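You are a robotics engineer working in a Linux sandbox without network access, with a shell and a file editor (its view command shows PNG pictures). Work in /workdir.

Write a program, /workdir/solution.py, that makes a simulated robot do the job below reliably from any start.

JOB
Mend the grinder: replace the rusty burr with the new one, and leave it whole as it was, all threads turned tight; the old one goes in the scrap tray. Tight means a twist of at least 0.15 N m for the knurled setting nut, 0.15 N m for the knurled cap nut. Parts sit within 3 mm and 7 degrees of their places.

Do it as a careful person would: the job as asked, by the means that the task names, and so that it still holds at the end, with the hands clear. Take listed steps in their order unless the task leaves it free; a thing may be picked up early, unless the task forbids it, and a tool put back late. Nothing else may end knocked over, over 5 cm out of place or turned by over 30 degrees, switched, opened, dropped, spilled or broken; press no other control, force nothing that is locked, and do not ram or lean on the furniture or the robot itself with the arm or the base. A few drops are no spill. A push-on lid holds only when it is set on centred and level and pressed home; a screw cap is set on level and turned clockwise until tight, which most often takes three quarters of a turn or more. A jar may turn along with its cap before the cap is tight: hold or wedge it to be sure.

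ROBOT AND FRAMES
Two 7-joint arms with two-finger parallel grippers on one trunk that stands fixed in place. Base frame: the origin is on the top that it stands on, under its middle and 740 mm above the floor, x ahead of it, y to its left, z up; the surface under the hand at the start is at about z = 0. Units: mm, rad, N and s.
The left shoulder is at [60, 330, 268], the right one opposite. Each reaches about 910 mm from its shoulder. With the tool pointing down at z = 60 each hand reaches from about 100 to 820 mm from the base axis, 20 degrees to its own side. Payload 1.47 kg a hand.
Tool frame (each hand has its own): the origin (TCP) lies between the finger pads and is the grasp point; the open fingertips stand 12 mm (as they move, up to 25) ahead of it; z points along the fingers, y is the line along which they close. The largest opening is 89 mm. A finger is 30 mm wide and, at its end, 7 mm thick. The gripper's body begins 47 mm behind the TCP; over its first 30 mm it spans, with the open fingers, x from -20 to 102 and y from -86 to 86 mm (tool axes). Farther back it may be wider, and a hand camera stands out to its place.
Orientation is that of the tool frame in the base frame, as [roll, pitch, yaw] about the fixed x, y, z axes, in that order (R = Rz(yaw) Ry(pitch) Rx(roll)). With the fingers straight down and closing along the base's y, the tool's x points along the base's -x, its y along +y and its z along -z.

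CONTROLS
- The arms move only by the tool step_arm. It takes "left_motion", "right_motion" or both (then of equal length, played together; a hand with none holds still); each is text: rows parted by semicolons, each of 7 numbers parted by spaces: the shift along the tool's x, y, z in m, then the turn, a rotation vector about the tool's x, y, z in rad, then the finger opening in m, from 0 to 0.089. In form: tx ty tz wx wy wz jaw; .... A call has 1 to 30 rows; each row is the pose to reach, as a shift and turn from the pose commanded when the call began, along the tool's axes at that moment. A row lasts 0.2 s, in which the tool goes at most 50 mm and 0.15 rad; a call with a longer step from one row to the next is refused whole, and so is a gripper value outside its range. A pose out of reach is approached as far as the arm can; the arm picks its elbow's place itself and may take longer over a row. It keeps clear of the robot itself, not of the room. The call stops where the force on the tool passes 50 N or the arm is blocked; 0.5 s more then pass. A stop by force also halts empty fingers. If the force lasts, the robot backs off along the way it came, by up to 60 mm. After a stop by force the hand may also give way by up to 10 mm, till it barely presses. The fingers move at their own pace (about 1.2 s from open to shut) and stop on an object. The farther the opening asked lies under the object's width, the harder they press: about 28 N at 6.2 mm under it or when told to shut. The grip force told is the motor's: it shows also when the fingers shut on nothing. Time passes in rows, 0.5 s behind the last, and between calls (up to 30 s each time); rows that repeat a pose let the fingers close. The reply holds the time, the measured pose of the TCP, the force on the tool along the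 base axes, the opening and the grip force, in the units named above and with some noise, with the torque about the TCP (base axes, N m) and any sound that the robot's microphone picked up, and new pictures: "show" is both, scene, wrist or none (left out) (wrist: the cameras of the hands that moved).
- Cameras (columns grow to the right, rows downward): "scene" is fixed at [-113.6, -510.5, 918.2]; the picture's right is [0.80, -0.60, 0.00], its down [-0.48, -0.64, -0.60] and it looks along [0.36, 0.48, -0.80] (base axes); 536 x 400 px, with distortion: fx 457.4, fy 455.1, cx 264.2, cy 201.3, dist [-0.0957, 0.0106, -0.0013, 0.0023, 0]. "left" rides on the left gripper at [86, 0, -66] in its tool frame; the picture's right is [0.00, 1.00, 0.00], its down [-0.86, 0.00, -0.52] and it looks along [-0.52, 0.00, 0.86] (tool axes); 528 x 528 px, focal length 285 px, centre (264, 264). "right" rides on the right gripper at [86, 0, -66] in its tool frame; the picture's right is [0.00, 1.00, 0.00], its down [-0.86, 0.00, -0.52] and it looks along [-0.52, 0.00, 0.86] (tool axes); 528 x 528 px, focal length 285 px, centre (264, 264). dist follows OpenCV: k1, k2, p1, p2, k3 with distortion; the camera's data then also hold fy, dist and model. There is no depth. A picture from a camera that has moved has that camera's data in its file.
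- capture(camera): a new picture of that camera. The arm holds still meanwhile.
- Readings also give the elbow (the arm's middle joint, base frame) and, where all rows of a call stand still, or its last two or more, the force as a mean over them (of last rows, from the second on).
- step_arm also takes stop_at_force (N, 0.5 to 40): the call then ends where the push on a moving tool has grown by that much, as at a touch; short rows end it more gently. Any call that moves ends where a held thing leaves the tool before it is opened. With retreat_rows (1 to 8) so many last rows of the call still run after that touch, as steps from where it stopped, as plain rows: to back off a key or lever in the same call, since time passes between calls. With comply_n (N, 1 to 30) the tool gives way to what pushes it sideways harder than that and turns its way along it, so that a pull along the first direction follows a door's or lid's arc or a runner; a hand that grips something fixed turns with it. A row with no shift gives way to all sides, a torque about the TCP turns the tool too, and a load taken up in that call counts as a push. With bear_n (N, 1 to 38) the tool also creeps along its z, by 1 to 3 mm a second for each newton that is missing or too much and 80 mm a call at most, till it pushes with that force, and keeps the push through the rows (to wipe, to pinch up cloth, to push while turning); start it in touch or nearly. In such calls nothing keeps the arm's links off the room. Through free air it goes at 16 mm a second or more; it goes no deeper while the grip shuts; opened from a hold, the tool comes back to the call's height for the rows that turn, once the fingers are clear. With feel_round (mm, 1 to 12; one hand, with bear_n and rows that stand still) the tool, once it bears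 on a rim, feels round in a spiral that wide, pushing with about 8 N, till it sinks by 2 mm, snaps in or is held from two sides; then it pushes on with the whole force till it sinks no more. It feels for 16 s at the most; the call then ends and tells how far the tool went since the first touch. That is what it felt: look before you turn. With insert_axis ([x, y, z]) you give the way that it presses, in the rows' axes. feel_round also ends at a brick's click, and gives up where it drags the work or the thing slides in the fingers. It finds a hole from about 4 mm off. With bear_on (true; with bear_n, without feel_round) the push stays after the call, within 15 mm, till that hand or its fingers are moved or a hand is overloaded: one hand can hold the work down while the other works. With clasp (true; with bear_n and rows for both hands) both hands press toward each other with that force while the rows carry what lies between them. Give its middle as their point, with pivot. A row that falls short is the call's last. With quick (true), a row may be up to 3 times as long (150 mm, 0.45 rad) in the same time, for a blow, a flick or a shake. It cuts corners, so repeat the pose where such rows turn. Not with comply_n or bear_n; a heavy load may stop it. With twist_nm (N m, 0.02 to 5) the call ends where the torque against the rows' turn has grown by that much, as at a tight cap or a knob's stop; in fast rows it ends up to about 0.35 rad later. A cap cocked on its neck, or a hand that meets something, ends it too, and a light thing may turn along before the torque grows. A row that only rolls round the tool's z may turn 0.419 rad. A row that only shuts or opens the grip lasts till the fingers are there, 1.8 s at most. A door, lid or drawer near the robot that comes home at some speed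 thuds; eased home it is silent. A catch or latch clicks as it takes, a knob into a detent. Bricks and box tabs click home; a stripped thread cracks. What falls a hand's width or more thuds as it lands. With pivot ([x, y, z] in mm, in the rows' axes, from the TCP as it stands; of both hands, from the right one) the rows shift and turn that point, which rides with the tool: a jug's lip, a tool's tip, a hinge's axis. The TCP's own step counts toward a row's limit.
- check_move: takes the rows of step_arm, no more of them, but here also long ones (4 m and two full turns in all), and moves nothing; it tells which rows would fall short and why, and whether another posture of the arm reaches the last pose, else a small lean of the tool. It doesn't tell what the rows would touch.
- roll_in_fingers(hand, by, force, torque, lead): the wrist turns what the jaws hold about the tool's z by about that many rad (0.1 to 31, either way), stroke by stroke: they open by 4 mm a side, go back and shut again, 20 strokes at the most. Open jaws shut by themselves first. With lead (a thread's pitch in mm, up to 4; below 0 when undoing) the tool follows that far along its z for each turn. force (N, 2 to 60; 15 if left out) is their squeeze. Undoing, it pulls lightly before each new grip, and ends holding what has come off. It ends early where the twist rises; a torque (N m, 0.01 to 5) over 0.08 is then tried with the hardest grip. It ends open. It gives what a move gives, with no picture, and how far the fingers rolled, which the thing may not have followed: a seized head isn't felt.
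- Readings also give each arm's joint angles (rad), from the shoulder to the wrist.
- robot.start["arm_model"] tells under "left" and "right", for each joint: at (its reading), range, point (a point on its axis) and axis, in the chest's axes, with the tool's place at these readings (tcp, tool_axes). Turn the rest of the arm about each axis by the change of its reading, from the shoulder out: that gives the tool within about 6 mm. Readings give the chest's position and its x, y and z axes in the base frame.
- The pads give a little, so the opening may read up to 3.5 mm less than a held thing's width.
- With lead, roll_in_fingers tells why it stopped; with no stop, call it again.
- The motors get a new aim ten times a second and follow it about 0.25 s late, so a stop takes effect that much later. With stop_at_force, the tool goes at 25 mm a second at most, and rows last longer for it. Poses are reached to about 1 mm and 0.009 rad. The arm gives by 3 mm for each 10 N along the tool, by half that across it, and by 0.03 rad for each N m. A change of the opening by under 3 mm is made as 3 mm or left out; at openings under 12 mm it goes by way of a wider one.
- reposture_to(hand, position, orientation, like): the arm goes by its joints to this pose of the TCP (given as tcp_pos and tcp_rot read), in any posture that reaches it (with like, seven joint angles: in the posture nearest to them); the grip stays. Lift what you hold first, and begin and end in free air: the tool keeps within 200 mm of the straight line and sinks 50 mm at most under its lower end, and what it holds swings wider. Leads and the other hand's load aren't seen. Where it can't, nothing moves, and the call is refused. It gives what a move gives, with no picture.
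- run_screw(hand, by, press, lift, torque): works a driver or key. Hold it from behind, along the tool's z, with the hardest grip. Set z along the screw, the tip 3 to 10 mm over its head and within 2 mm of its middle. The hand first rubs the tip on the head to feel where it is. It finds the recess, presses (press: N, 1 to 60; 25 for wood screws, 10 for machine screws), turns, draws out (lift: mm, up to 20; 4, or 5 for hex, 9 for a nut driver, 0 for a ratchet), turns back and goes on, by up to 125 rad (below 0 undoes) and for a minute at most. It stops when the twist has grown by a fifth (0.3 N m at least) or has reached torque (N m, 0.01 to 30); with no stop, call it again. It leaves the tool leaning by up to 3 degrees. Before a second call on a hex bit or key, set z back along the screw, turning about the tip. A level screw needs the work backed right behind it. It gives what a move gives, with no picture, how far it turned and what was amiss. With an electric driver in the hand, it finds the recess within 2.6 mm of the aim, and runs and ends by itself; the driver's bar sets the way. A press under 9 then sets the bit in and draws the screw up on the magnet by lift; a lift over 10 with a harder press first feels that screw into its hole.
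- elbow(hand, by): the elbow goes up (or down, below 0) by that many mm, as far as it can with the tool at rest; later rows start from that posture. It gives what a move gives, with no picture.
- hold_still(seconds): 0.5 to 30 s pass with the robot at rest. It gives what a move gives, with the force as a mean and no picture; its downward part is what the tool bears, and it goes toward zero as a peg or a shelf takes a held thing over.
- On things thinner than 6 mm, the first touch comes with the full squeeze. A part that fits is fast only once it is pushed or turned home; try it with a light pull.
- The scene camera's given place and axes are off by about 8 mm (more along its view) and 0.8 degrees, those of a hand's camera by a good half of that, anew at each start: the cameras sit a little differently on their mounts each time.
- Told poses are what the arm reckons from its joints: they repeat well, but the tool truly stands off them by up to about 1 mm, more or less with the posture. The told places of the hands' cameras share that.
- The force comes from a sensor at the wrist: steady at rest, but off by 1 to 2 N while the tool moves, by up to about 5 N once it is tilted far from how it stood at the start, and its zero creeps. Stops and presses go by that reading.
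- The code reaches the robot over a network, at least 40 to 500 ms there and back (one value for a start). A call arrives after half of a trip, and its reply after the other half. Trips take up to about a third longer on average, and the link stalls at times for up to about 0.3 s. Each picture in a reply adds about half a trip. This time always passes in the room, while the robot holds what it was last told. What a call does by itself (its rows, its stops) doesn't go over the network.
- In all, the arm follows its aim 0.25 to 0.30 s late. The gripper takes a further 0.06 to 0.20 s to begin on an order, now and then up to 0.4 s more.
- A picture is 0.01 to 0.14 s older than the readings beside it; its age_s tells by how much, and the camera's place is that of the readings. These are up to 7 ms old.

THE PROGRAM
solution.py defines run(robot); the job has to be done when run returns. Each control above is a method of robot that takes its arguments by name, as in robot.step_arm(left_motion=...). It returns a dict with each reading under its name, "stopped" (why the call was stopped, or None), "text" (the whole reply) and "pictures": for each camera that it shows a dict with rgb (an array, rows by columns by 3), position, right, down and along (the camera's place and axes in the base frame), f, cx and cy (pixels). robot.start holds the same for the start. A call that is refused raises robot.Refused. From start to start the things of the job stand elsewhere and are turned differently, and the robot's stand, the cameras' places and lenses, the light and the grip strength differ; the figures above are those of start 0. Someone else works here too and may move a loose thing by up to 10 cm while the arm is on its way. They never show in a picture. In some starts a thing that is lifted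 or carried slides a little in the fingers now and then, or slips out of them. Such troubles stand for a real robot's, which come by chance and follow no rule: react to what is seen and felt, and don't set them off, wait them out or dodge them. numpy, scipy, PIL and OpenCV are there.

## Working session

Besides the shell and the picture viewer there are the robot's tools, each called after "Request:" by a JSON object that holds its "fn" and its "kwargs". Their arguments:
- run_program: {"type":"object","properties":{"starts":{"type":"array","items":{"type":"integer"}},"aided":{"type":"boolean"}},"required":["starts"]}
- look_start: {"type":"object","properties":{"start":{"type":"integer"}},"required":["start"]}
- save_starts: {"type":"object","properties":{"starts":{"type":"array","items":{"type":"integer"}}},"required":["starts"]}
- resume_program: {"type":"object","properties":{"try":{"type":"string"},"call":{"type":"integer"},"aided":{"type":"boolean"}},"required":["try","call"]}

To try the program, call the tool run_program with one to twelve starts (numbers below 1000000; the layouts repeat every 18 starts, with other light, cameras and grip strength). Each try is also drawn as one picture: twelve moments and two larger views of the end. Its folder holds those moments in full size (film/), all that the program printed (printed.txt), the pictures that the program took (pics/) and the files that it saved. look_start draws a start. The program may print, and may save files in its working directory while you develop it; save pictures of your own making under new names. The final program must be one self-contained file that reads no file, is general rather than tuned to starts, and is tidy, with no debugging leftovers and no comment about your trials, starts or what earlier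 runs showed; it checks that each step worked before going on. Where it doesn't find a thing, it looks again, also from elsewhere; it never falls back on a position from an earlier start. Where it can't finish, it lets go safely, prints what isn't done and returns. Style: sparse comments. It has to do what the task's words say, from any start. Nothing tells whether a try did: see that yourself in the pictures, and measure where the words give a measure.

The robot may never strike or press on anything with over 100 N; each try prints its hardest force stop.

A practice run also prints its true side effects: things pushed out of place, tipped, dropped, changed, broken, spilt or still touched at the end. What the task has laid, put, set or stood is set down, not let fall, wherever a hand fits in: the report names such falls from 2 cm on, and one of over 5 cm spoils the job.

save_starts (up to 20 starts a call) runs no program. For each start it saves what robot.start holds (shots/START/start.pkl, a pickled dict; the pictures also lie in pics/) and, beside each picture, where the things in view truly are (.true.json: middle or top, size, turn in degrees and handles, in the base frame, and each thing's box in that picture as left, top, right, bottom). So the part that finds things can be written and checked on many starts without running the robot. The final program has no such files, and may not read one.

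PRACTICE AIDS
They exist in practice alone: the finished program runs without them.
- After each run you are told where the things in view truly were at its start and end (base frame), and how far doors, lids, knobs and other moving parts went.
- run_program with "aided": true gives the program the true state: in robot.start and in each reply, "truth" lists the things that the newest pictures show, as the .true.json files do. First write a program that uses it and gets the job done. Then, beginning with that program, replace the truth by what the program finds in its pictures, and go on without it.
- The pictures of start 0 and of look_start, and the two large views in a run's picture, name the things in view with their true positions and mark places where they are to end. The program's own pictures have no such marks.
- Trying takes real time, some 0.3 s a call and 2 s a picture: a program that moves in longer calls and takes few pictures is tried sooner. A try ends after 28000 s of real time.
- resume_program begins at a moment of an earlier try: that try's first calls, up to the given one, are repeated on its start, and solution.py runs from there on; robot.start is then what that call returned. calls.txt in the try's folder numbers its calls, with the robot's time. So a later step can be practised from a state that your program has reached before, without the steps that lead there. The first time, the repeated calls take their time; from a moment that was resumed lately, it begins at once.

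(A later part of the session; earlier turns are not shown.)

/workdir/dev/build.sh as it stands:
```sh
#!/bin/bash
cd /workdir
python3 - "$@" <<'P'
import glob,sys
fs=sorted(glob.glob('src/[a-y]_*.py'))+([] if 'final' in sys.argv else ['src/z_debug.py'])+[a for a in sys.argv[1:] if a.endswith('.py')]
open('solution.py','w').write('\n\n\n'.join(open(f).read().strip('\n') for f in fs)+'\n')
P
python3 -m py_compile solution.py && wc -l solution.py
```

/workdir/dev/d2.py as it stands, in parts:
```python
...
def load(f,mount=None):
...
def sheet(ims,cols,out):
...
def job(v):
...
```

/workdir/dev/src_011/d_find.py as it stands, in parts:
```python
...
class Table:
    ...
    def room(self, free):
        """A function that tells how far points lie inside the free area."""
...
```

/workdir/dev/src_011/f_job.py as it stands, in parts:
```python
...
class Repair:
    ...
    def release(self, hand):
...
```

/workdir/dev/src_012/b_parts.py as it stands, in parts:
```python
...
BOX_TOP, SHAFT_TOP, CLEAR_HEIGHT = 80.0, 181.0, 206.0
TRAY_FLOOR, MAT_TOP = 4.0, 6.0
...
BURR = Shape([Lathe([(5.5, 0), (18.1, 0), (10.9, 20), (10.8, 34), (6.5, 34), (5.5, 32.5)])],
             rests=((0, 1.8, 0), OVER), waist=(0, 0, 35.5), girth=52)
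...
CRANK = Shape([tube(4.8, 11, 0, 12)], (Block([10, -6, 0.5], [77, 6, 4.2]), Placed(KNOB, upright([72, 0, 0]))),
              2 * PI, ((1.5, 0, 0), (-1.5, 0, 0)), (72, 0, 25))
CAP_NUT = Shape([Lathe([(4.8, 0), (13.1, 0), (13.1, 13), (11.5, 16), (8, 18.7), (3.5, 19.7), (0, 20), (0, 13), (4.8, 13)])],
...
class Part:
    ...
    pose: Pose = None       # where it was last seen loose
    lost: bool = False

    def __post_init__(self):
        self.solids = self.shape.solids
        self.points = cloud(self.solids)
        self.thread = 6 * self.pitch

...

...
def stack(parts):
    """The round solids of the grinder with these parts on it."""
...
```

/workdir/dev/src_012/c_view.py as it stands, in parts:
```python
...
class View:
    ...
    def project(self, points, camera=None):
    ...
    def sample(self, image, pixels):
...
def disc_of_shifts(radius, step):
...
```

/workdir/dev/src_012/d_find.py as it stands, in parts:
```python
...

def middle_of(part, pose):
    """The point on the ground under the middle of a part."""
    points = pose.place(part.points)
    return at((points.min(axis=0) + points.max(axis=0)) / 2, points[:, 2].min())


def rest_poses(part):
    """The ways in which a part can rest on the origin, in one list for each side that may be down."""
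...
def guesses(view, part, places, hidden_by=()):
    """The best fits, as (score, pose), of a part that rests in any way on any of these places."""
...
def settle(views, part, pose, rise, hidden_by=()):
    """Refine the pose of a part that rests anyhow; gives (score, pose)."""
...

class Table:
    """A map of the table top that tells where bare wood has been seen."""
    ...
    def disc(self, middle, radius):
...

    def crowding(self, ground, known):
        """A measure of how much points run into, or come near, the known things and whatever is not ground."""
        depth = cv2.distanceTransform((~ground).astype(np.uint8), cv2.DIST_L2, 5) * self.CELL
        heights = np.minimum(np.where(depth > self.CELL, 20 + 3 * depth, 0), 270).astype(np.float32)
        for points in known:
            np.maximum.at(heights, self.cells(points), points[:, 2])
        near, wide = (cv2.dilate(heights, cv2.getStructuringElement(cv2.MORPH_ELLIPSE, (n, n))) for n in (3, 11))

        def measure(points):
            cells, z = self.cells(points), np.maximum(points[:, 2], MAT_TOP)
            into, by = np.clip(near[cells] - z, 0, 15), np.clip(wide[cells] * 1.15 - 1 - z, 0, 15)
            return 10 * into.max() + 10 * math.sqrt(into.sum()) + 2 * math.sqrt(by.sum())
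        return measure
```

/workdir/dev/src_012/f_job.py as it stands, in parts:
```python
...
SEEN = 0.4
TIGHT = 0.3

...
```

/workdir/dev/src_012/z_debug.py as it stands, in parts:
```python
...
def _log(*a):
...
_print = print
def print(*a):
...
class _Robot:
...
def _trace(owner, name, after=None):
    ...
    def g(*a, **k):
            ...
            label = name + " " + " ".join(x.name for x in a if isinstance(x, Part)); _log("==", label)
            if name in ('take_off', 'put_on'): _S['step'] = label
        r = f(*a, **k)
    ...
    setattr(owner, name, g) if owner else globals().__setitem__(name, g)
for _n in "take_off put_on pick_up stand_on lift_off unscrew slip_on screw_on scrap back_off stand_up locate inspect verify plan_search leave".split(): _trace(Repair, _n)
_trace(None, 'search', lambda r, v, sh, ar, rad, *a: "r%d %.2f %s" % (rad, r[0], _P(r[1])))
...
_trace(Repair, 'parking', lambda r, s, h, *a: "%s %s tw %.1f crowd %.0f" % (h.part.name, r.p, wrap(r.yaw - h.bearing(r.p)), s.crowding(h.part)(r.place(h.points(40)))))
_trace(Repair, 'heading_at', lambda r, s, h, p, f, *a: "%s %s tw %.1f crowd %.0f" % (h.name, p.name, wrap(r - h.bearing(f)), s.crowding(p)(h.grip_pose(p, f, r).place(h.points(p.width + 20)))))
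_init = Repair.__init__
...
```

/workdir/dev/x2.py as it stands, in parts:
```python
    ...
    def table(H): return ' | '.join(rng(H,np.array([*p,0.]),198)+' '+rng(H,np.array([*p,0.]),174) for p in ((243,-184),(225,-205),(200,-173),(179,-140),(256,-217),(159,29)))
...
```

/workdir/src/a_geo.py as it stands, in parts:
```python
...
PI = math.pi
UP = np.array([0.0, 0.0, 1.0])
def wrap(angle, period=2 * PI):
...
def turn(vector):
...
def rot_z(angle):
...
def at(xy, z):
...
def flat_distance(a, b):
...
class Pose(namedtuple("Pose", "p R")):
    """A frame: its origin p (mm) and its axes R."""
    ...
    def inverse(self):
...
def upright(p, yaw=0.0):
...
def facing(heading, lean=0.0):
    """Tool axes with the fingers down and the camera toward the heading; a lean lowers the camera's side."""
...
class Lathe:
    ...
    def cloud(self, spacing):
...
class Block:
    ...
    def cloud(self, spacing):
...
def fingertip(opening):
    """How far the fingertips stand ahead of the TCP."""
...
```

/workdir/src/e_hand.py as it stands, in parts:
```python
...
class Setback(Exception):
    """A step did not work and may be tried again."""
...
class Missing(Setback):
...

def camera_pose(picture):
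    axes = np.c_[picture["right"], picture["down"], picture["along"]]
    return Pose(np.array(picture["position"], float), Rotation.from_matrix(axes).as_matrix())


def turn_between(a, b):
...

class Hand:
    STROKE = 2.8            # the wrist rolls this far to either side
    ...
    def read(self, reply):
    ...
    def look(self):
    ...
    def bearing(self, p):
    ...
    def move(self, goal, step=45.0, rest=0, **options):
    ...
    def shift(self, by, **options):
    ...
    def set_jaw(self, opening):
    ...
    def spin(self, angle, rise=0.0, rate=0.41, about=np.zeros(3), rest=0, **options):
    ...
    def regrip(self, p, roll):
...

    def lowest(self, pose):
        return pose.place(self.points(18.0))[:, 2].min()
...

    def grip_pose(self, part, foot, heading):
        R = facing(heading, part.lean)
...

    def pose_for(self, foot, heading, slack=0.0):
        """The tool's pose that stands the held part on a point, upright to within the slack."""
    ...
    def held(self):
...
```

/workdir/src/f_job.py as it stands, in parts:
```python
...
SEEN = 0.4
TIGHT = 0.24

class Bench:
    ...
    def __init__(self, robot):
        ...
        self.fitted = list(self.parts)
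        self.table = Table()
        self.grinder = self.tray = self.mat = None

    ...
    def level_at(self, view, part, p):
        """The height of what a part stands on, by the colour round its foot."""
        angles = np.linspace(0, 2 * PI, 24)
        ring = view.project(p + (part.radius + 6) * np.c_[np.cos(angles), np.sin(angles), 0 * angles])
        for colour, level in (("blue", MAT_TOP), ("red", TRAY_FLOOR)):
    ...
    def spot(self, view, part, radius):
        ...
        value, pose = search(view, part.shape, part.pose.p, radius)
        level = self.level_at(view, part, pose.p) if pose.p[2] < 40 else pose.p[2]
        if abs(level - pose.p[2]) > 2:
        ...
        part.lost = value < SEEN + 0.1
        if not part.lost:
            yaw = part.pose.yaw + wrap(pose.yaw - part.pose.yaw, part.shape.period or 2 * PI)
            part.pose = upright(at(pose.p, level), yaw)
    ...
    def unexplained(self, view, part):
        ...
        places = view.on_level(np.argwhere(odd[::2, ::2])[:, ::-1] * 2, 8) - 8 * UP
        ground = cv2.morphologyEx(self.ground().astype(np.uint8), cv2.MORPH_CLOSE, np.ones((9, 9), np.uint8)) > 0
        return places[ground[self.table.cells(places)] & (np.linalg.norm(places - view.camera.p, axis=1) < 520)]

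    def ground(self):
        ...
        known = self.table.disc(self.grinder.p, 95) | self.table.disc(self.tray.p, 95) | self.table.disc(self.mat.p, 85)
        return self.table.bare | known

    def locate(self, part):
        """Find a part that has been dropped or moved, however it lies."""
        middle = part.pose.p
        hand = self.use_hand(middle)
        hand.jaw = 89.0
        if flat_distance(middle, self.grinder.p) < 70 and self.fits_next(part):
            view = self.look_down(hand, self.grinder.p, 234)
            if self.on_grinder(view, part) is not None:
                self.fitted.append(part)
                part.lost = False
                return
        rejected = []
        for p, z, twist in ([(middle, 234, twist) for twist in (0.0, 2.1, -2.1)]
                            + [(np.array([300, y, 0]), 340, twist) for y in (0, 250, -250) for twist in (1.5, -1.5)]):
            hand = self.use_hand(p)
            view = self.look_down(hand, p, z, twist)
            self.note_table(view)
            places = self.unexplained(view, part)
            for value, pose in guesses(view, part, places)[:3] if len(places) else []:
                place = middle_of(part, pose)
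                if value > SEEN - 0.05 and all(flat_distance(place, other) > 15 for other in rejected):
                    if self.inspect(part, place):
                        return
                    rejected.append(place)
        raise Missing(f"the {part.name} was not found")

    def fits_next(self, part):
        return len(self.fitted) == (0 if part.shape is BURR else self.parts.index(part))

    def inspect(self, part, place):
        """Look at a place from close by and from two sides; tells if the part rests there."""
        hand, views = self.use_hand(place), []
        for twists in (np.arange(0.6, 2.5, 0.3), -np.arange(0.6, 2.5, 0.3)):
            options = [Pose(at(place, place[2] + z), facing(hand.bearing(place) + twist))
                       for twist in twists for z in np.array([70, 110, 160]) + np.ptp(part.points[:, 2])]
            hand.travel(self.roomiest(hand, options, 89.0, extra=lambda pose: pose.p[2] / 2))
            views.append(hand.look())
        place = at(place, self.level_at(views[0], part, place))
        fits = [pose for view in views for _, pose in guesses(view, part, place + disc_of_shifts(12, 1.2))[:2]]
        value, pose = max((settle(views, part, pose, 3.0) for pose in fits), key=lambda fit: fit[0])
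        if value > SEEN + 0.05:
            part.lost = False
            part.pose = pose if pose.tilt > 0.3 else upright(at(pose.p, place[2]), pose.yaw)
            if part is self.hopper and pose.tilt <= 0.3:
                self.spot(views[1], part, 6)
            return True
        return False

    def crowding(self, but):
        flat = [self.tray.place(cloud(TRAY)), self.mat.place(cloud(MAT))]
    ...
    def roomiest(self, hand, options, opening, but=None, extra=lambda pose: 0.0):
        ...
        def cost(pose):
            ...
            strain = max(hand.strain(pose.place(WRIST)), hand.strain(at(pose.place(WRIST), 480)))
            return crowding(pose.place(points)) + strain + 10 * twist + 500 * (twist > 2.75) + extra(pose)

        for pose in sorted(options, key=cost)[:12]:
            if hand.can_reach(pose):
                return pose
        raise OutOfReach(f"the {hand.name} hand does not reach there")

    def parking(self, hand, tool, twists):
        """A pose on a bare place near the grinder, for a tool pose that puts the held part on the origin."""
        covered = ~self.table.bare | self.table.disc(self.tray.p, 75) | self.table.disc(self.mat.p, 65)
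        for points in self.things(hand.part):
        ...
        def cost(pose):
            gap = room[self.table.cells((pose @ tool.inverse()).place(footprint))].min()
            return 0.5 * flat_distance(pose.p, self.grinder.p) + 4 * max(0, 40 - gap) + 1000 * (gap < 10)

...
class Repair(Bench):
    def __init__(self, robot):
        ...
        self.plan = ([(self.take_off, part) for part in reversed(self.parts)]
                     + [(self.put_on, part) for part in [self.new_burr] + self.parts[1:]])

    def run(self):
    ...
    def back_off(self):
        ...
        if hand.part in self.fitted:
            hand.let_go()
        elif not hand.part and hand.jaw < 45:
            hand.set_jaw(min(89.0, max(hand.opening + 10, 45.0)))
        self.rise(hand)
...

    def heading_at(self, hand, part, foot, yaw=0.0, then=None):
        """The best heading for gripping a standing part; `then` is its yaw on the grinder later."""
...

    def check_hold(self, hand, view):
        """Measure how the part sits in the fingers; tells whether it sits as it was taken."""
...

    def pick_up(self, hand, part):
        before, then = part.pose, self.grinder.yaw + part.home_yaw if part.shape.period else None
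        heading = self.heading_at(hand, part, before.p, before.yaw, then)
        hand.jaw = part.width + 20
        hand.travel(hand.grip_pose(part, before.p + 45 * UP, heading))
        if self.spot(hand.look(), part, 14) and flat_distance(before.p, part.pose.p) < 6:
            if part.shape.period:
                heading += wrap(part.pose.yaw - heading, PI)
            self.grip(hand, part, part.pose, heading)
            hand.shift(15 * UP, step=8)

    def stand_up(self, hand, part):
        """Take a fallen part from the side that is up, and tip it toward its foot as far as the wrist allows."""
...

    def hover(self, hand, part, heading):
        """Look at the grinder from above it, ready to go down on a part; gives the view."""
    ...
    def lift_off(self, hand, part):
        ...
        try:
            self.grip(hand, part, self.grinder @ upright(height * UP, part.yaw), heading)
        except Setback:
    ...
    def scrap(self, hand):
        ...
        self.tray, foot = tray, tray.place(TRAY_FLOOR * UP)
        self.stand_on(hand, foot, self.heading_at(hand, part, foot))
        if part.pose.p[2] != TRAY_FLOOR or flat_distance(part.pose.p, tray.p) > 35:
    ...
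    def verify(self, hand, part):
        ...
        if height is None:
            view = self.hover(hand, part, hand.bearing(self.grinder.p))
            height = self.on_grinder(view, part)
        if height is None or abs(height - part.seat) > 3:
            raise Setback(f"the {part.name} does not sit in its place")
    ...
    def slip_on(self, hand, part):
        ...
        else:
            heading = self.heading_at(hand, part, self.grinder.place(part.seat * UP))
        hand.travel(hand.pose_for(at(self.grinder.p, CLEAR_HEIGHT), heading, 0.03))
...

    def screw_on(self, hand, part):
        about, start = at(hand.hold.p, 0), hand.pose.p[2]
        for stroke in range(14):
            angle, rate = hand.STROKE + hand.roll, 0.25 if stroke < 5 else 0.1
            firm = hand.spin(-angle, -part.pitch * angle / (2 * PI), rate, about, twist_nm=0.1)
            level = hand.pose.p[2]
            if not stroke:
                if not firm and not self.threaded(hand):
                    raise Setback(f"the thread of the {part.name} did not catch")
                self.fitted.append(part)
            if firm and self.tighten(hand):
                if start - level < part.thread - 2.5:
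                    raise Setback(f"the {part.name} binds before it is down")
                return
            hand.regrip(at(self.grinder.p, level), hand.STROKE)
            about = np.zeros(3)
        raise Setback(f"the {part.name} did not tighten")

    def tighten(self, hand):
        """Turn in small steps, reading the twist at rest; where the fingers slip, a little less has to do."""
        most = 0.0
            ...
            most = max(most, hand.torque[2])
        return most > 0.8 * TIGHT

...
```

View /workdir/v/m.png

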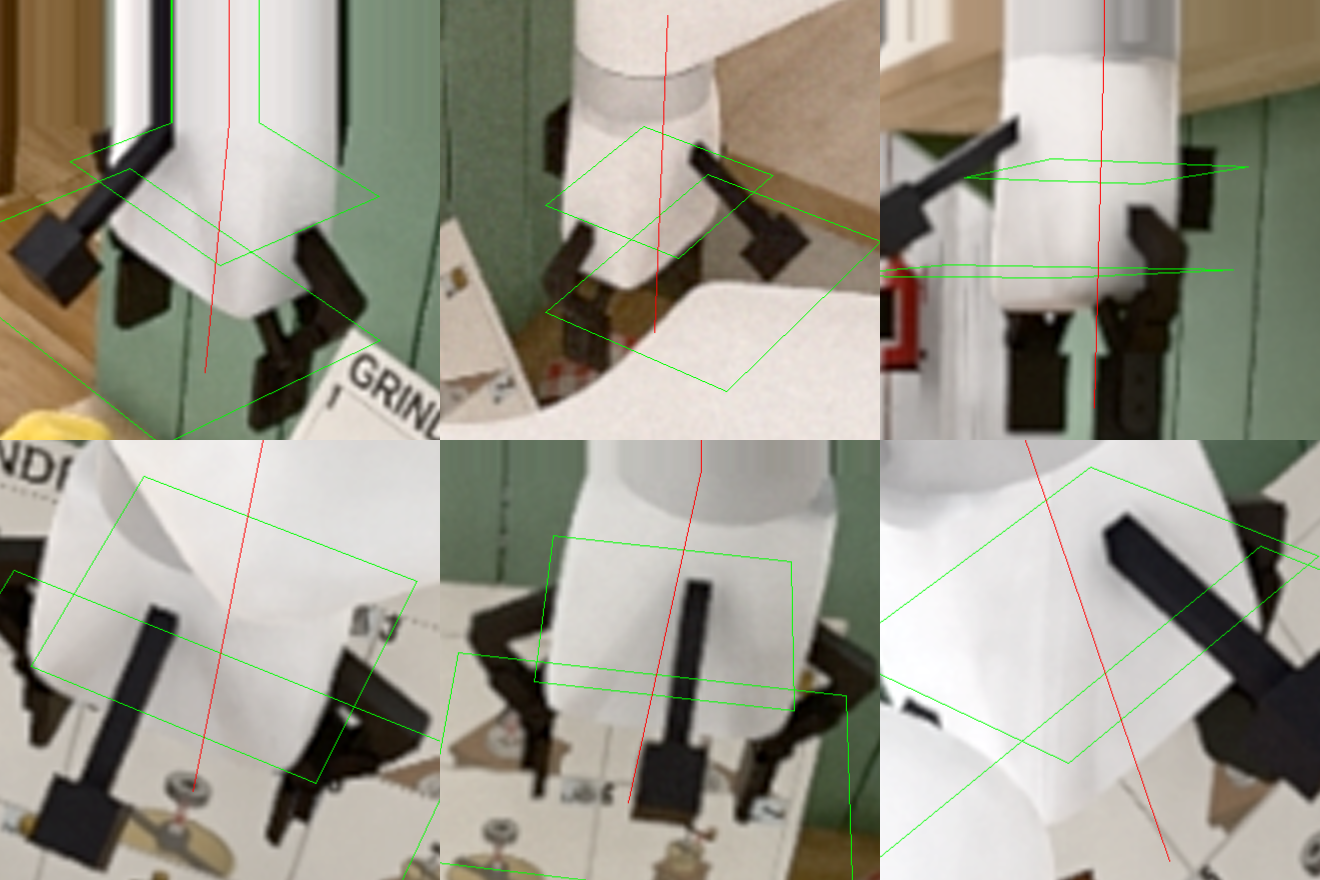

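```bash
cd /workdir; cat > dev/ed.py <<'P'
def sub(f,a,b,n=1):
    s=open(f).read(); assert s.count(a)>=1,(f,a); assert n is None or s.count(a)==n,(f,a,s.count(a)); open(f,'w').write(s.replace(a,b))
def between(f,a,b,new):
    s=open(f).read(); i=s.index(a); j=s.index(b,i+1) if b else len(s); open(f,'w').write(s[:i]+new+s[j:])
A,B,C,D,H,J,Z=['src/'+x+'.py' for x in 'a_geo b_parts c_view d_find e_hand f_job z_debug'.split()]
P
python3 - <<'P'
exec(open('dev/ed.py').read())
between(H,"BODY = ","\n\n\ndef camera_pose",'''BODY = cloud([Block([-20, -60, -80], [20, 60, -47]), Block([-42, -54, -280], [42, 54, -80]),
              Block([20, -18, -110], [102, 18, -47]), Block([-64, -22, -130], [-42, 22, -80])], 12)''')
sub(B,"((1.5, 0, 0), (-1.5, 0, 0))","((1.28, 0, 0), (-1.28, 0, 0))")
between(D,"    def crowding(self, ground, known):",None,'''    def crowding(self, ground, known):
        """A measure of how much points run into, or come near, the known things and whatever is not ground."""
        depth = cv2.distanceTransform((~ground).astype(np.uint8), cv2.DIST_L2, 5) * self.CELL
        foreign = np.where(depth > self.CELL, 20 + 3 * depth, 0).clip(0, 270).astype(np.float32)
        wall = np.flatnonzero(ground.sum(axis=1) > 8).max()
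        foreign[wall:] = 1000
        heights = foreign.copy()
        for points in known:
            np.maximum.at(heights, self.cells(points), points[:, 2])
        near, wide = (cv2.dilate(heights, cv2.getStructuringElement(cv2.MORPH_ELLIPSE, (n, n))) for n in (3, 11))

        def measure(points):
            cells, z = self.cells(points), np.maximum(points[:, 2], MAT_TOP)
            if (foreign[cells] - z).max() > 50:
                return math.inf
            into, by, around = (np.clip(h - z, 0, 15) for h in (heights[cells], near[cells], wide[cells] * 1.15 - 1))
            return 20 * into.max() + 20 * math.sqrt(into.sum()) + 6 * math.sqrt(by.sum()) + 2 * math.sqrt(around.sum())
        return measure
''')
sub(J,'''        return self.table.bare | known
''','''        patches = cv2.morphologyEx((self.table.bare | known).astype(np.uint8), cv2.MORPH_OPEN, np.ones((5, 5), np.uint8))
        labels = cv2.connectedComponents(patches)[1]
        return labels == labels[self.table.cells(self.grinder.p)]
''')
between(J,"    def locate(self","    def fits_next",'''    def locate(self, part):
        """Find a part that has been dropped or moved, however it lies."""
        middle, rejected = part.pose.p, []
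        if flat_distance(middle, self.grinder.p) < 70 and self.fits_next(part):
            if self.on_grinder(self.look_round(self.grinder.p, 234, 0.0), part) is not None:
                self.fitted.append(part)
                part.lost = False
                return
        for p, z, twist in ([(middle, 234, twist) for twist in (0.0, 2.1, -2.1)]
                            + [(self.grinder.p, 250, twist) for twist in (1.6, -1.6, 0.0)]
                            + [(np.array([300, y, 0]), 340, twist) for y in (0, 250, -250) for twist in (1.5, -1.5)]):
            view = self.look_round(p, z, twist)
            self.note_table(view)
            fits = guesses(view, part, self.unexplained(view, part))[:3]
            if p is self.grinder.p and self.hopper not in self.fitted:
                fits += guesses(view, part, self.grinder.place(disc_of_shifts(62, 2) + BOX_TOP * UP))[:2]
            for value, pose in fits:
                place = middle_of(part, pose)
                if value > SEEN - 0.05 and all(np.linalg.norm(place - other) > 15 for other in rejected):
                    with suppress(OutOfReach):
                        if self.inspect(part, place):
                            return
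                    rejected.append(place)
        raise Missing(f"the {part.name} was not found")

    def look_round(self, p, z, twist):
        """Look down from over a place, or from as near to it as there is room."""
        hand = self.use_hand(p)
        hand.jaw = 89.0
        options = [Pose(at(p, z) - [back, 0, 0], facing(hand.bearing(p) + twist)) for back in range(0, 250, 40)]
        hand.travel(self.roomiest(hand, options, 89.0, extra=lambda pose: flat_distance(pose.p, p)))
        return hand.look()

''')
between(J,"    def inspect(self","    def crowding",'''    def inspect(self, part, place):
        """Look at a place from close by and from two sides; tells if the part rests there."""
        hand, views = self.use_hand(place), []
        for side in (1, -1):
            options = [Pose(at(place, place[2] + z), facing(hand.bearing(place) + side * twist))
                       for twist in np.arange(0.6, 2.6, 0.3) for z in np.array([70, 110, 160, 220]) + np.ptp(part.points[:, 2])]
            hand.travel(self.roomiest(hand, options, 89.0, extra=lambda pose: pose.p[2] / 2))
            views.append(hand.look())
        place = at(place, self.level_at(views[0], part, place))
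        fits = [pose for view in views for _, pose in guesses(view, part, place + disc_of_shifts(14, 1.2))[:2]]
        value, pose = max((settle(views, part, pose, 3.0) for pose in fits), key=lambda fit: fit[0])
        if value < SEEN + 0.05 or (part.shape is BURR and is_rusty(views[0], pose) != (part is self.old_burr)):
            return False
        part.pose = pose if pose.tilt > 0.3 else upright(at(pose.p, place[2]), pose.yaw)
        if part is self.hopper and pose.tilt <= 0.3:
            self.spot(views[1], part, 6)
        part.lost = False
        return True

''')
sub(J,'''        angles = np.linspace(0, 2 * PI, 24)
''','''        if p[2] > BOX_TOP / 2:
            return BOX_TOP
        angles = np.linspace(0, 2 * PI, 24)
''')
sub(J,"level = self.level_at(view, part, pose.p) if pose.p[2] < 40 else pose.p[2]","level = self.level_at(view, part, pose.p)")
sub(J,'''        if not part.lost:
            yaw =''','''        if not part.lost:
            yaw =''')
sub(D,'''class Table:''','''def is_rusty(view, pose):
    red, _, blue = np.log(view.sample(view.rgb, view.project(pose.place(cloud(BURR.core)))) + 4).T
    return np.median(red - blue) > 1.1


class Table:''')
sub(J,'''            return crowding(pose.place(points)) + strain + 10 * twist + 500 * (twist > 2.75) + extra(pose)

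        for pose in sorted(options, key=cost)[:12]:
            if hand.can_reach(pose):
                return pose
''','''            tries = sum(np.linalg.norm(b.p - pose.p) < 15 and np.linalg.norm(turn_between(b.R, pose.R)) < 0.25
                        for b in self.blocked)
            return crowding(pose.place(points)) + strain + 10 * twist + 500 * (twist > 2.75) + 400 * tries + extra(pose)

        for value, pose in sorted(((cost(pose), pose) for pose in options), key=lambda option: option[0])[:12]:
            if value < math.inf and hand.can_reach(pose):
                return pose
''')
sub(J,"        self.table = Table()\n","        self.table, self.blocked = Table(), []\n")
sub(J,"covered = ~self.table.bare | self.table.disc(self.tray.p, 75) | self.table.disc(self.mat.p, 65)","covered = ~(self.table.bare & self.ground()) | self.table.disc(self.tray.p, 75) | self.table.disc(self.mat.p, 65)")
sub(J,"return 0.5 * flat_distance(pose.p, self.grinder.p) + 4 * max(0, 40 - gap) + 1000 * (gap < 10)","return 0.4 * flat_distance(pose.p, self.grinder.p) + 0.04 * max(0, 85 - gap) ** 2 + 1000 * (gap < 10)")
between(J,"    def heading_at(self","    def check_hold",'''    def best_grip(self, hand, part, pose, leans=()):
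        """The tool's axes for gripping a standing part; other leans than its own serve only where it is hemmed in."""
        headings = pose.yaw + np.array([0, PI]) if part.shape.period else hand.bearing(pose.p) + np.arange(-10, 11) * 0.25

        def cost(grip):
            """A part that is not round fixes the tool's twist on the grinder, too."""
            on_grinder = grip.yaw - pose.yaw + self.grinder.yaw + (part.home_yaw or part.yaw)
            twist = abs(wrap(on_grinder - hand.bearing(self.grinder.p))) if part.shape.period else 0
            return 10 * twist + 400 * (twist > 2.75) + 150 * (abs(lean_of(grip.R) - part.lean) > 0.01)

        options = [grip_pose(part, pose.p, facing(heading, lean)) for heading in headings for lean in (part.lean, *leans)]
        return self.roomiest(hand, options, part.width + 12, part, cost).R

    def close_in(self, hand, goal, short=3.0):
        """Go straight down to a grip."""
        hand.move(Pose(at(goal.p, hand.pose.p[2]), goal.R), rest=3)
        hand.tare = hand.force
        if hand.move(goal, step=5, stop_at_force=4):
            if hand.measured.p[2] > goal.p[2] + short:
                self.blocked.append(goal)
                raise Setback("the fingers met something on their way")
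            hand.shift(UP)

    def grip(self, hand, part, pose, axes):
        hand.jaw = part.width + 12
        self.close_in(hand, grip_pose(part, pose.p, axes))
        hand.shut_on(part)
        hand.hold = hand.measured.inverse() @ pose
        hand.hold.p[1] = 0.0

''')
between(J,"    def pick_up(self","    def stand_up",'''    def pick_up(self, hand, part):
        before = part.pose
        axes = self.best_grip(hand, part, before, (0.3, 0.0, -0.3))
        hand.jaw = part.width + 20
        hand.travel(grip_pose(part, before.p + 45 * UP, axes))
        if self.spot(hand.look(), part, 14) and flat_distance(before.p, part.pose.p) < 6:
            self.grip(hand, part, part.pose, rot_z(part.pose.yaw - before.yaw) @ axes if part.shape.period else axes)
            hand.shift(15 * UP, step=8)
            if abs(lean_of(axes) - part.lean) > 0.01:
                self.park(hand)

''')
between(H,"    def grip_pose(self","    def pose_for","")
sub(H,'''class Hand:''','''def lean_of(axes):
    return -math.asin(axes[2, 0])


def grip_pose(part, foot, axes):
    """The tool's pose for a standing part; the lower corners of the fingertips stay off the ground."""
    height = max(part.tip, 1.5 + 15 * abs(axes[2, 0]))
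    return Pose(foot + height * UP - fingertip(part.width) * axes[:, 2], axes)


class Hand:''')
between(J,"    def hover(self","        try:\n            self.grip(",'''    def hover(self, hand, part, axes):
        """Look at the grinder from above it, ready to go down on a part; gives the view."""
        hand.jaw = part.width + 20
        hand.travel(grip_pose(part, at(self.grinder.p, CLEAR_HEIGHT + 3 - part.tip), axes))
        view = hand.look()
        self.check_grinder(view, part)
        return view

    def lift_off(self, hand, part):
        before = self.grinder @ part.seated
        axes = self.best_grip(hand, part, before)
        view = self.hover(hand, part, axes)
        height = self.on_grinder(view, part) or part.seat
        if height < part.seat + 4 and not part.pitch:
            height = part.seat
        if part.shape.period:
            self.note_yaw(view, part)
            axes = rot_z(wrap(self.grinder.yaw + part.yaw - before.yaw, PI)) @ axes
        if part.pitch:
            hand.spin(-hand.STROKE - hand.roll)
            axes = facing(hand.pose.yaw)
''')
sub(J,"self.grip(hand, part, self.grinder @ upright(height * UP, part.yaw), heading)","self.grip(hand, part, self.grinder @ upright(height * UP, part.yaw), axes)")
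sub(J,"self.stand_on(hand, foot, self.heading_at(hand, part, foot))","self.stand_on(hand, foot, heading_of(self.best_grip(hand, part, upright(foot))))")
sub(J,"heading = self.heading_at(hand, part, self.grinder.place(part.seat * UP))","heading = heading_of(self.best_grip(hand, part, self.grinder @ part.seated))")
sub(J,"view = self.hover(hand, part, hand.bearing(self.grinder.p))","view = self.hover(hand, part, facing(hand.bearing(self.grinder.p), part.lean))")
sub(J,"if height is None or abs(height - part.seat) > 3:","if height is None or abs(height - part.seat) > (6 if part is self.crank else 3):")
sub(H,"def lean_of(axes):",'''def heading_of(axes):
    return math.atan2(axes[1, 0], axes[0, 0])


def lean_of(axes):''')
sub(J,"TIGHT = 0.24","TIGHT = 0.3")
sub(J,"return most > 0.8 * TIGHT","return most > 0.7 * TIGHT")
sub(J,'''                     + [(self.put_on, part) for part in [self.new_burr] + self.parts[1:]])''','''                     + [(self.put_on, part) for part in [self.new_burr] + self.parts[1:]]
                     + [(self.line_up, self.crank)])''')
between(J,"    def screw_on(self","    def tighten",'''    def screw_on(self, hand, part):
        about = at(hand.hold.p, 0)
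        for stroke in range(14):
            angle, rate = hand.STROKE + hand.roll, 0.25 if stroke < 5 and not hand.held.p[2] < part.seat + 1.5 else 0.1
            firm = hand.spin(-angle, -part.pitch * angle / (2 * PI), rate, about, twist_nm=0.1)
            level = hand.pose.p[2]
            if part not in self.fitted:
                if not firm and not self.threaded(hand):
                    raise Setback(f"the thread of the {part.name} did not catch")
                self.fitted.append(part)
            if firm and self.tighten(hand):
                if hand.held.p[2] > part.seat + 3.5:
                    raise Setback(f"the {part.name} binds before it is down")
                part.tight = True
                return
            hand.regrip(at(self.grinder.p, level), hand.STROKE)
            about = np.zeros(3)
        raise Setback(f"the {part.name} did not tighten")

''')
sub(J,'''        return most > 0.7 * TIGHT
''','''        return most > 0.7 * TIGHT

    def line_up(self, crank):
        """The cap nut drags the crank round: ease the nut, shut the fingers round the knob's place, tighten again."""
        hand, cap = self.use_hand(), self.cap
        for _ in range(4):
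            heading = self.grinder.yaw + crank.home_yaw
            heading += PI * (abs(wrap(heading - hand.bearing(self.grinder.p))) > PI / 2)
            self.note_yaw(self.hover(hand, cap, facing(heading)), crank)
            askew = abs(wrap(crank.yaw - crank.home_yaw)) > 0.07
            if not askew and cap.tight:
                return
            if askew and cap.tight:
                self.grip(hand, cap, self.grinder @ cap.seated, facing(heading))
                cap.tight = False
                hand.spin(min(0.9, hand.STROKE - hand.roll), 0.2, 0.1, rest=1)
                hand.release()
            if askew:
                knob = (self.grinder @ upright(crank.seat * UP, crank.home_yaw + 0.03)).place([72, 0, 17])
                hand.jaw = 80.0
                hand.travel(grip_pose(crank, at(knob, CLEAR_HEIGHT), facing(heading)))
                self.close_in(hand, grip_pose(crank, knob, facing(heading)))
                hand.set_jaw(24.0)
                hand.set_jaw(45.0)
                self.hover(hand, cap, facing(heading))
            hand.spin(hand.STROKE - hand.roll)
            self.grip(hand, cap, self.grinder @ cap.seated, facing(hand.pose.yaw))
            self.screw_on(hand, cap)
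            hand.release()
        raise Setback("the crank is not turned as it was")
''')
sub(J,'''        hand.let_go()
        hand.move(hand.high(hand.pose), step=20)
''','''        hand.release()
''')
sub(H,'''    def lowest(self''','''    def release(self):
        self.let_go()
        self.move(self.high(self.pose), step=20)

    def lowest(self''')
sub(B,"    lost: bool = False\n","    lost: bool = False\n    tight: bool = False\n")
between(Z,"_trace(Repair, 'heading_at'","_init =",'''_trace(Repair, 'best_grip', lambda r, s, h, p, f, *a: "%s %s tw %.1f lean %.2f crowd %.0f" % (h.name, p.name, wrap(heading_of(r) - h.bearing(f.p)), lean_of(r), s.crowding(p)(grip_pose(p, f.p, r).place(h.points(p.width + 12)))))
''')
sub(Z,"verify plan_search leave","verify plan_search leave line_up")
sub(Z,"if name in ('take_off', 'put_on')","if name in ('take_off', 'put_on', 'line_up')")
P
dev/build.sh; cat > dev/t6.py <<'P'
exec(open('dev/d2.py').read())
for f in ['015_start5/040_l','015_start5/047_l','015_start5/048_l','015_start3/043_l']:
    v=load(f'runs/{f}.pkl'); J=job(v); J.note_table(v); t=time.time(); pl=J.unexplained(v,J.crank)
    print(f,len(pl),[(round(a,2),middle_of(J.crank,p)[:2].round().tolist()) for a,p in guesses(v,J.crank,pl)[:4]],round(time.time()-t), 'wall',np.flatnonzero(J.ground().sum(1)>8).max()*5-100)
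v=load('runs/015_start13/040_l.pkl'); J=job(v); h=J.hands[0]; h.can_reach=lambda p:True; n=J.P['setting nut']; n.pose=upright([180.5,21.6,0])
print('wall',np.flatnonzero(J.ground().sum(1)>8).max()*5-100)
cr=J.crowding(n)
for lean in (0,0.3,-0.3): print(lean,[round(cr(grip_pose(n,n.pose.p,facing(h.bearing(n.pose.p)+tw,lean)).place(h.points(44)))) for tw in np.arange(-10,11)*0.25])
R=J.best_grip(h,n,n.pose,(0.3,0,-0.3)); print(wrap(heading_of(R)-h.bearing(n.pose.p)),lean_of(R))
P
python3 dev/t6.py
```

```text
1603 solution.py
015_start5/040_l 2885 [(np.float64(0.53), [274.0, -15.0]), (np.float64(0.5), [246.0, 329.0]), (np.float64(0.46), [462.0, 92.0]), (np.float64(0.41), [274.0, -17.0])] 32 wall 540
015_start5/047_l 3355 [(np.float64(0.56), [461.0, 106.0]), (np.float64(0.54), [487.0, 117.0]), (np.float64(0.49), [462.0, 96.0]), (np.float64(0.46), [483.0, -165.0])] 32 wall 540
015_start5/048_l 2866 [(np.float64(0.73), [268.0, -20.0]), (np.float64(0.43), [244.0, 322.0]), (np.float64(0.42), [274.0, -16.0]), (np.float64(0.4), [237.0, 317.0])] 38 wall 540
015_start3/043_l 3494 [(np.float64(0.69), [365.0, -204.0]), (np.float64(0.47), [474.0, -215.0]), (np.float64(0.46), [467.0, -173.0]), (np.float64(0.46), [482.0, -215.0])] 38 wall 675
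wall 495
0 [1595, 1730, 1767, 1755, 1567, 1179, 797, 732, 801, 851, 887, 1197, 1473, 1638, 1768, 1788, 1704, 1439, 1056, 1144, 1269]
0.3 [1919, 1914, 1673, 1347, 902, 138, 78, 218, 504, 610, 615, 664, 874, 1186, 1440, 1702, 1900, 1873, 1796, 1887, 1813]
-0.3 [1053, 1327, 1586, 1828, 1927, 1810, 1724, 1483, 1407, 1452, 1663, 1844, 1853, 1944, 1845, 1528, 1150, 698, 140, 696, 749]
-1.0 0.29999999999999993
```

```bash
cd /workdir; cat > dev/t6.py <<'P'
exec(open('dev/d2.py').read())
ims=[]
for d in ['015_start0','015_start3','015_start5','015_start10','015_start13','015_start14','012_start8','012_start11','012_start17']:
    v=load(sorted(glob.glob(f'runs/{d}/0*.pkl'))[-1]); J=job(v); g=J.ground()
    b=np.stack([J.table.bare*120+g*120]*3,-1).astype(np.uint8)
    rows=g.sum(1); print(d,[int(np.flatnonzero(rows>k).max()*5-100) for k in (8,20,40)])
    if d=='015_start5':
        v=load('runs/015_start5/047_l.pkl'); J=job(v); b[J.table.cells(J.unexplained(v,J.crank))]=(0,160,0)
    if d=='015_start3':
        v=load('runs/015_start3/043_l.pkl'); J=job(v); b[J.table.cells(J.unexplained(v,J.crank))]=(0,160,0)
    ims.append(cv2.resize(b[::-1,::-1],None,fx=1.3,fy=1.3,interpolation=0))
sheet(ims,3,'v/m.png')
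P
python3 dev/t6.py
```

```text
015_start0 [525, 495, 495]
015_start3 [675, 670, 495]
015_start5 [540, 525, 500]
015_start10 [615, 575, 545]
015_start13 [495, 460, 430]
015_start14 [620, 585, 585]
012_start8 [605, 545, 495]
012_start11 [515, 490, 490]
012_start17 [515, 500, 500]
```

View /workdir/v/m.png

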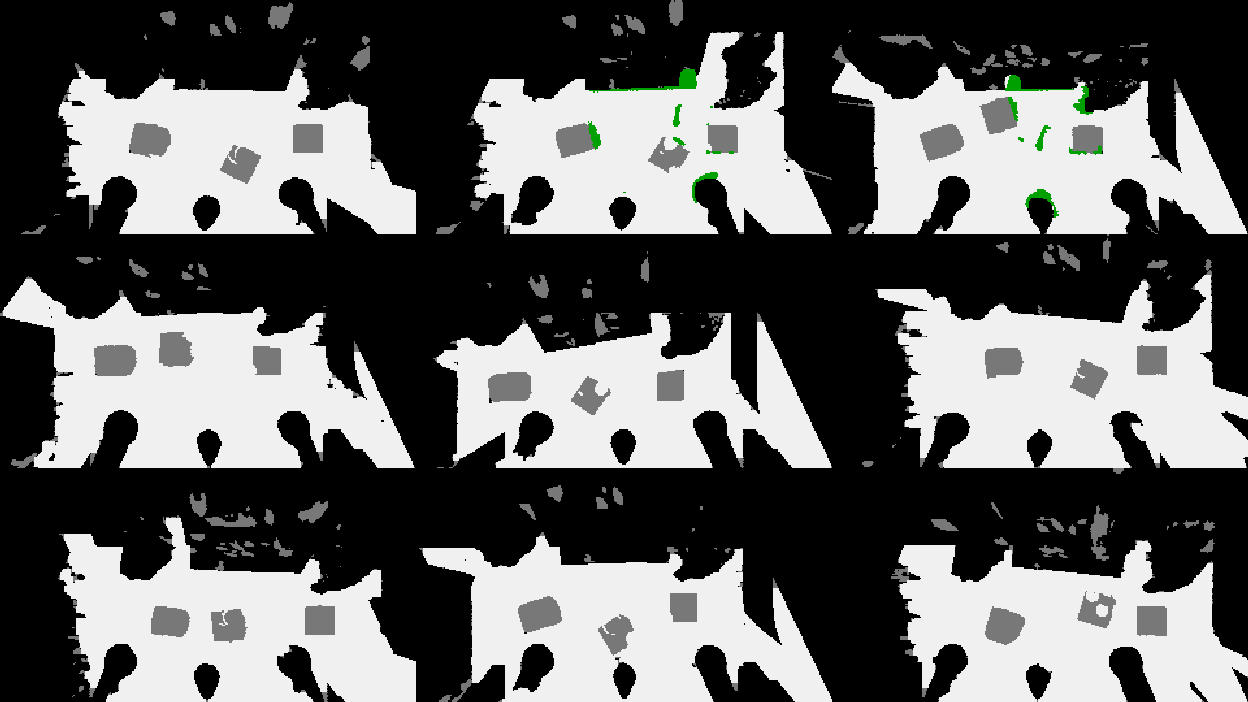

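```bash
cd /workdir; python3 - <<'P'
exec(open('dev/ed.py').read())
between(D,"def middle_of(","def rest_poses",'''def middle_of(part, pose):
    """The point on the ground under the middle of a part's round body."""
    return at(pose.place(part.middle), pose.place(part.points)[:, 2].min())


''')
sub(B,"        self.thread =","        self.middle = cloud(self.shape.core)[:, 2].max() / 2 * UP\n        self.thread =")
sub(J,'''        ground = cv2.morphologyEx(self.ground().astype(np.uint8), cv2.MORPH_CLOSE, np.ones((9, 9), np.uint8)) > 0
''','''        ground = cv2.erode(cv2.dilate(self.ground().astype(np.uint8), np.ones((7, 7))), np.ones((11, 11))) > 0
''')
P
cat > dev/x5.py <<'P'
def print(*a): _log("!!", *a)
_drops={}; _stand_on=Repair.stand_on; _slip_on=Repair.slip_on
def _drop(self,hand,foot):
    part=hand.part; _drops[part.name]=_drops.get(part.name,0)+1
    h=_rng.uniform(50,170); heading=hand.pose.yaw if flat_distance(foot,hand.pose.p)<30 else hand.bearing(foot)+_rng.uniform(-1,1)
    hand.travel(hand.pose_for(at(foot,206),heading))
    G=hand.pose_for(at(foot,h),heading); G=Pose(G.p+25*UP,G.R@turn([_rng.uniform(-0.3,0.3),_rng.uniform(-0.5,0.5),0]))
    try: hand.move(G,stop_at_force=5,step=5)
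    except Setback: pass
    part.pose,part.lost=upright(at(hand.held.p,0)),True; hand.part=None; hand.set_jaw(60.0); hand.robot.hold_still(seconds=2)
    _log('DROP',part.name,_drops[part.name],part.pose.p,round(h))
    raise Setback('dropped')
def _stand_on2(self,hand,foot,heading):
    if _drops.get(hand.part.name,0)<2: _drop(self,hand,foot)
    return _stand_on(self,hand,foot,heading)
def _slip_on2(self,hand,part):
    if _drops.get(part.name,0)<2: _drop(self,hand,self.mat.p if not _drops.get(part.name) else hand.pose.p)
    return _slip_on(self,hand,part)
Repair.stand_on=_stand_on2; Repair.slip_on=_slip_on2
def _run(robot):
    global _rng
    _rng=np.random.default_rng(int(robot.start['pictures']['left']['rgb'].sum()))
    R=Repair(robot); R.persist(R.survey); R.persist(R.note_crank); out=[]
    for step,part in R.plan[:7]:
        t=_S['t']
        try: R.persist(step,part); out.append('ok')
        except Setback as e:
            out.append('FAIL '+part.name); _log('FAIL',part.name,e)
            if part in R.fitted: break
            R.back_off(); R.hand.part=None; part.lost=True
    _print(out)
P
dev/build.sh dev/x5.py; cat > dev/t6.py <<'P'
exec(open('dev/d2.py').read())
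for f in ['015_start5/040_l','015_start5/047_l','015_start3/043_l']:
    v=load(f'runs/{f}.pkl'); J=job(v); J.note_table(v); t=time.time(); pl=J.unexplained(v,J.crank)
    print(f,len(pl),[(round(float(a),2),middle_of(J.crank,p)[:2].round().tolist()) for a,p in guesses(v,J.crank,pl)[:4]],round(time.time()-t))
print(guesses(v,J.crank,pl[:0]))
P
python3 dev/t6.py
```

```text
1636 solution.py
015_start5/040_l 1725 [(0.73, [236.0, 1.0]), (0.47, [470.0, 331.0]), (0.46, [241.0, 2.0]), (0.39, [236.0, 303.0])] 24
015_start5/047_l 2027 [(0.72, [236.0, 3.0]), (0.63, [456.0, 87.0]), (0.58, [239.0, 1.0]), (0.51, [208.0, -211.0])] 21
015_start3/043_l 2064 [(0.68, [328.0, -200.0]), (0.59, [208.0, -362.0]), (0.52, [467.0, -237.0]), (0.49, [467.0, -238.0])] 29
[]
```

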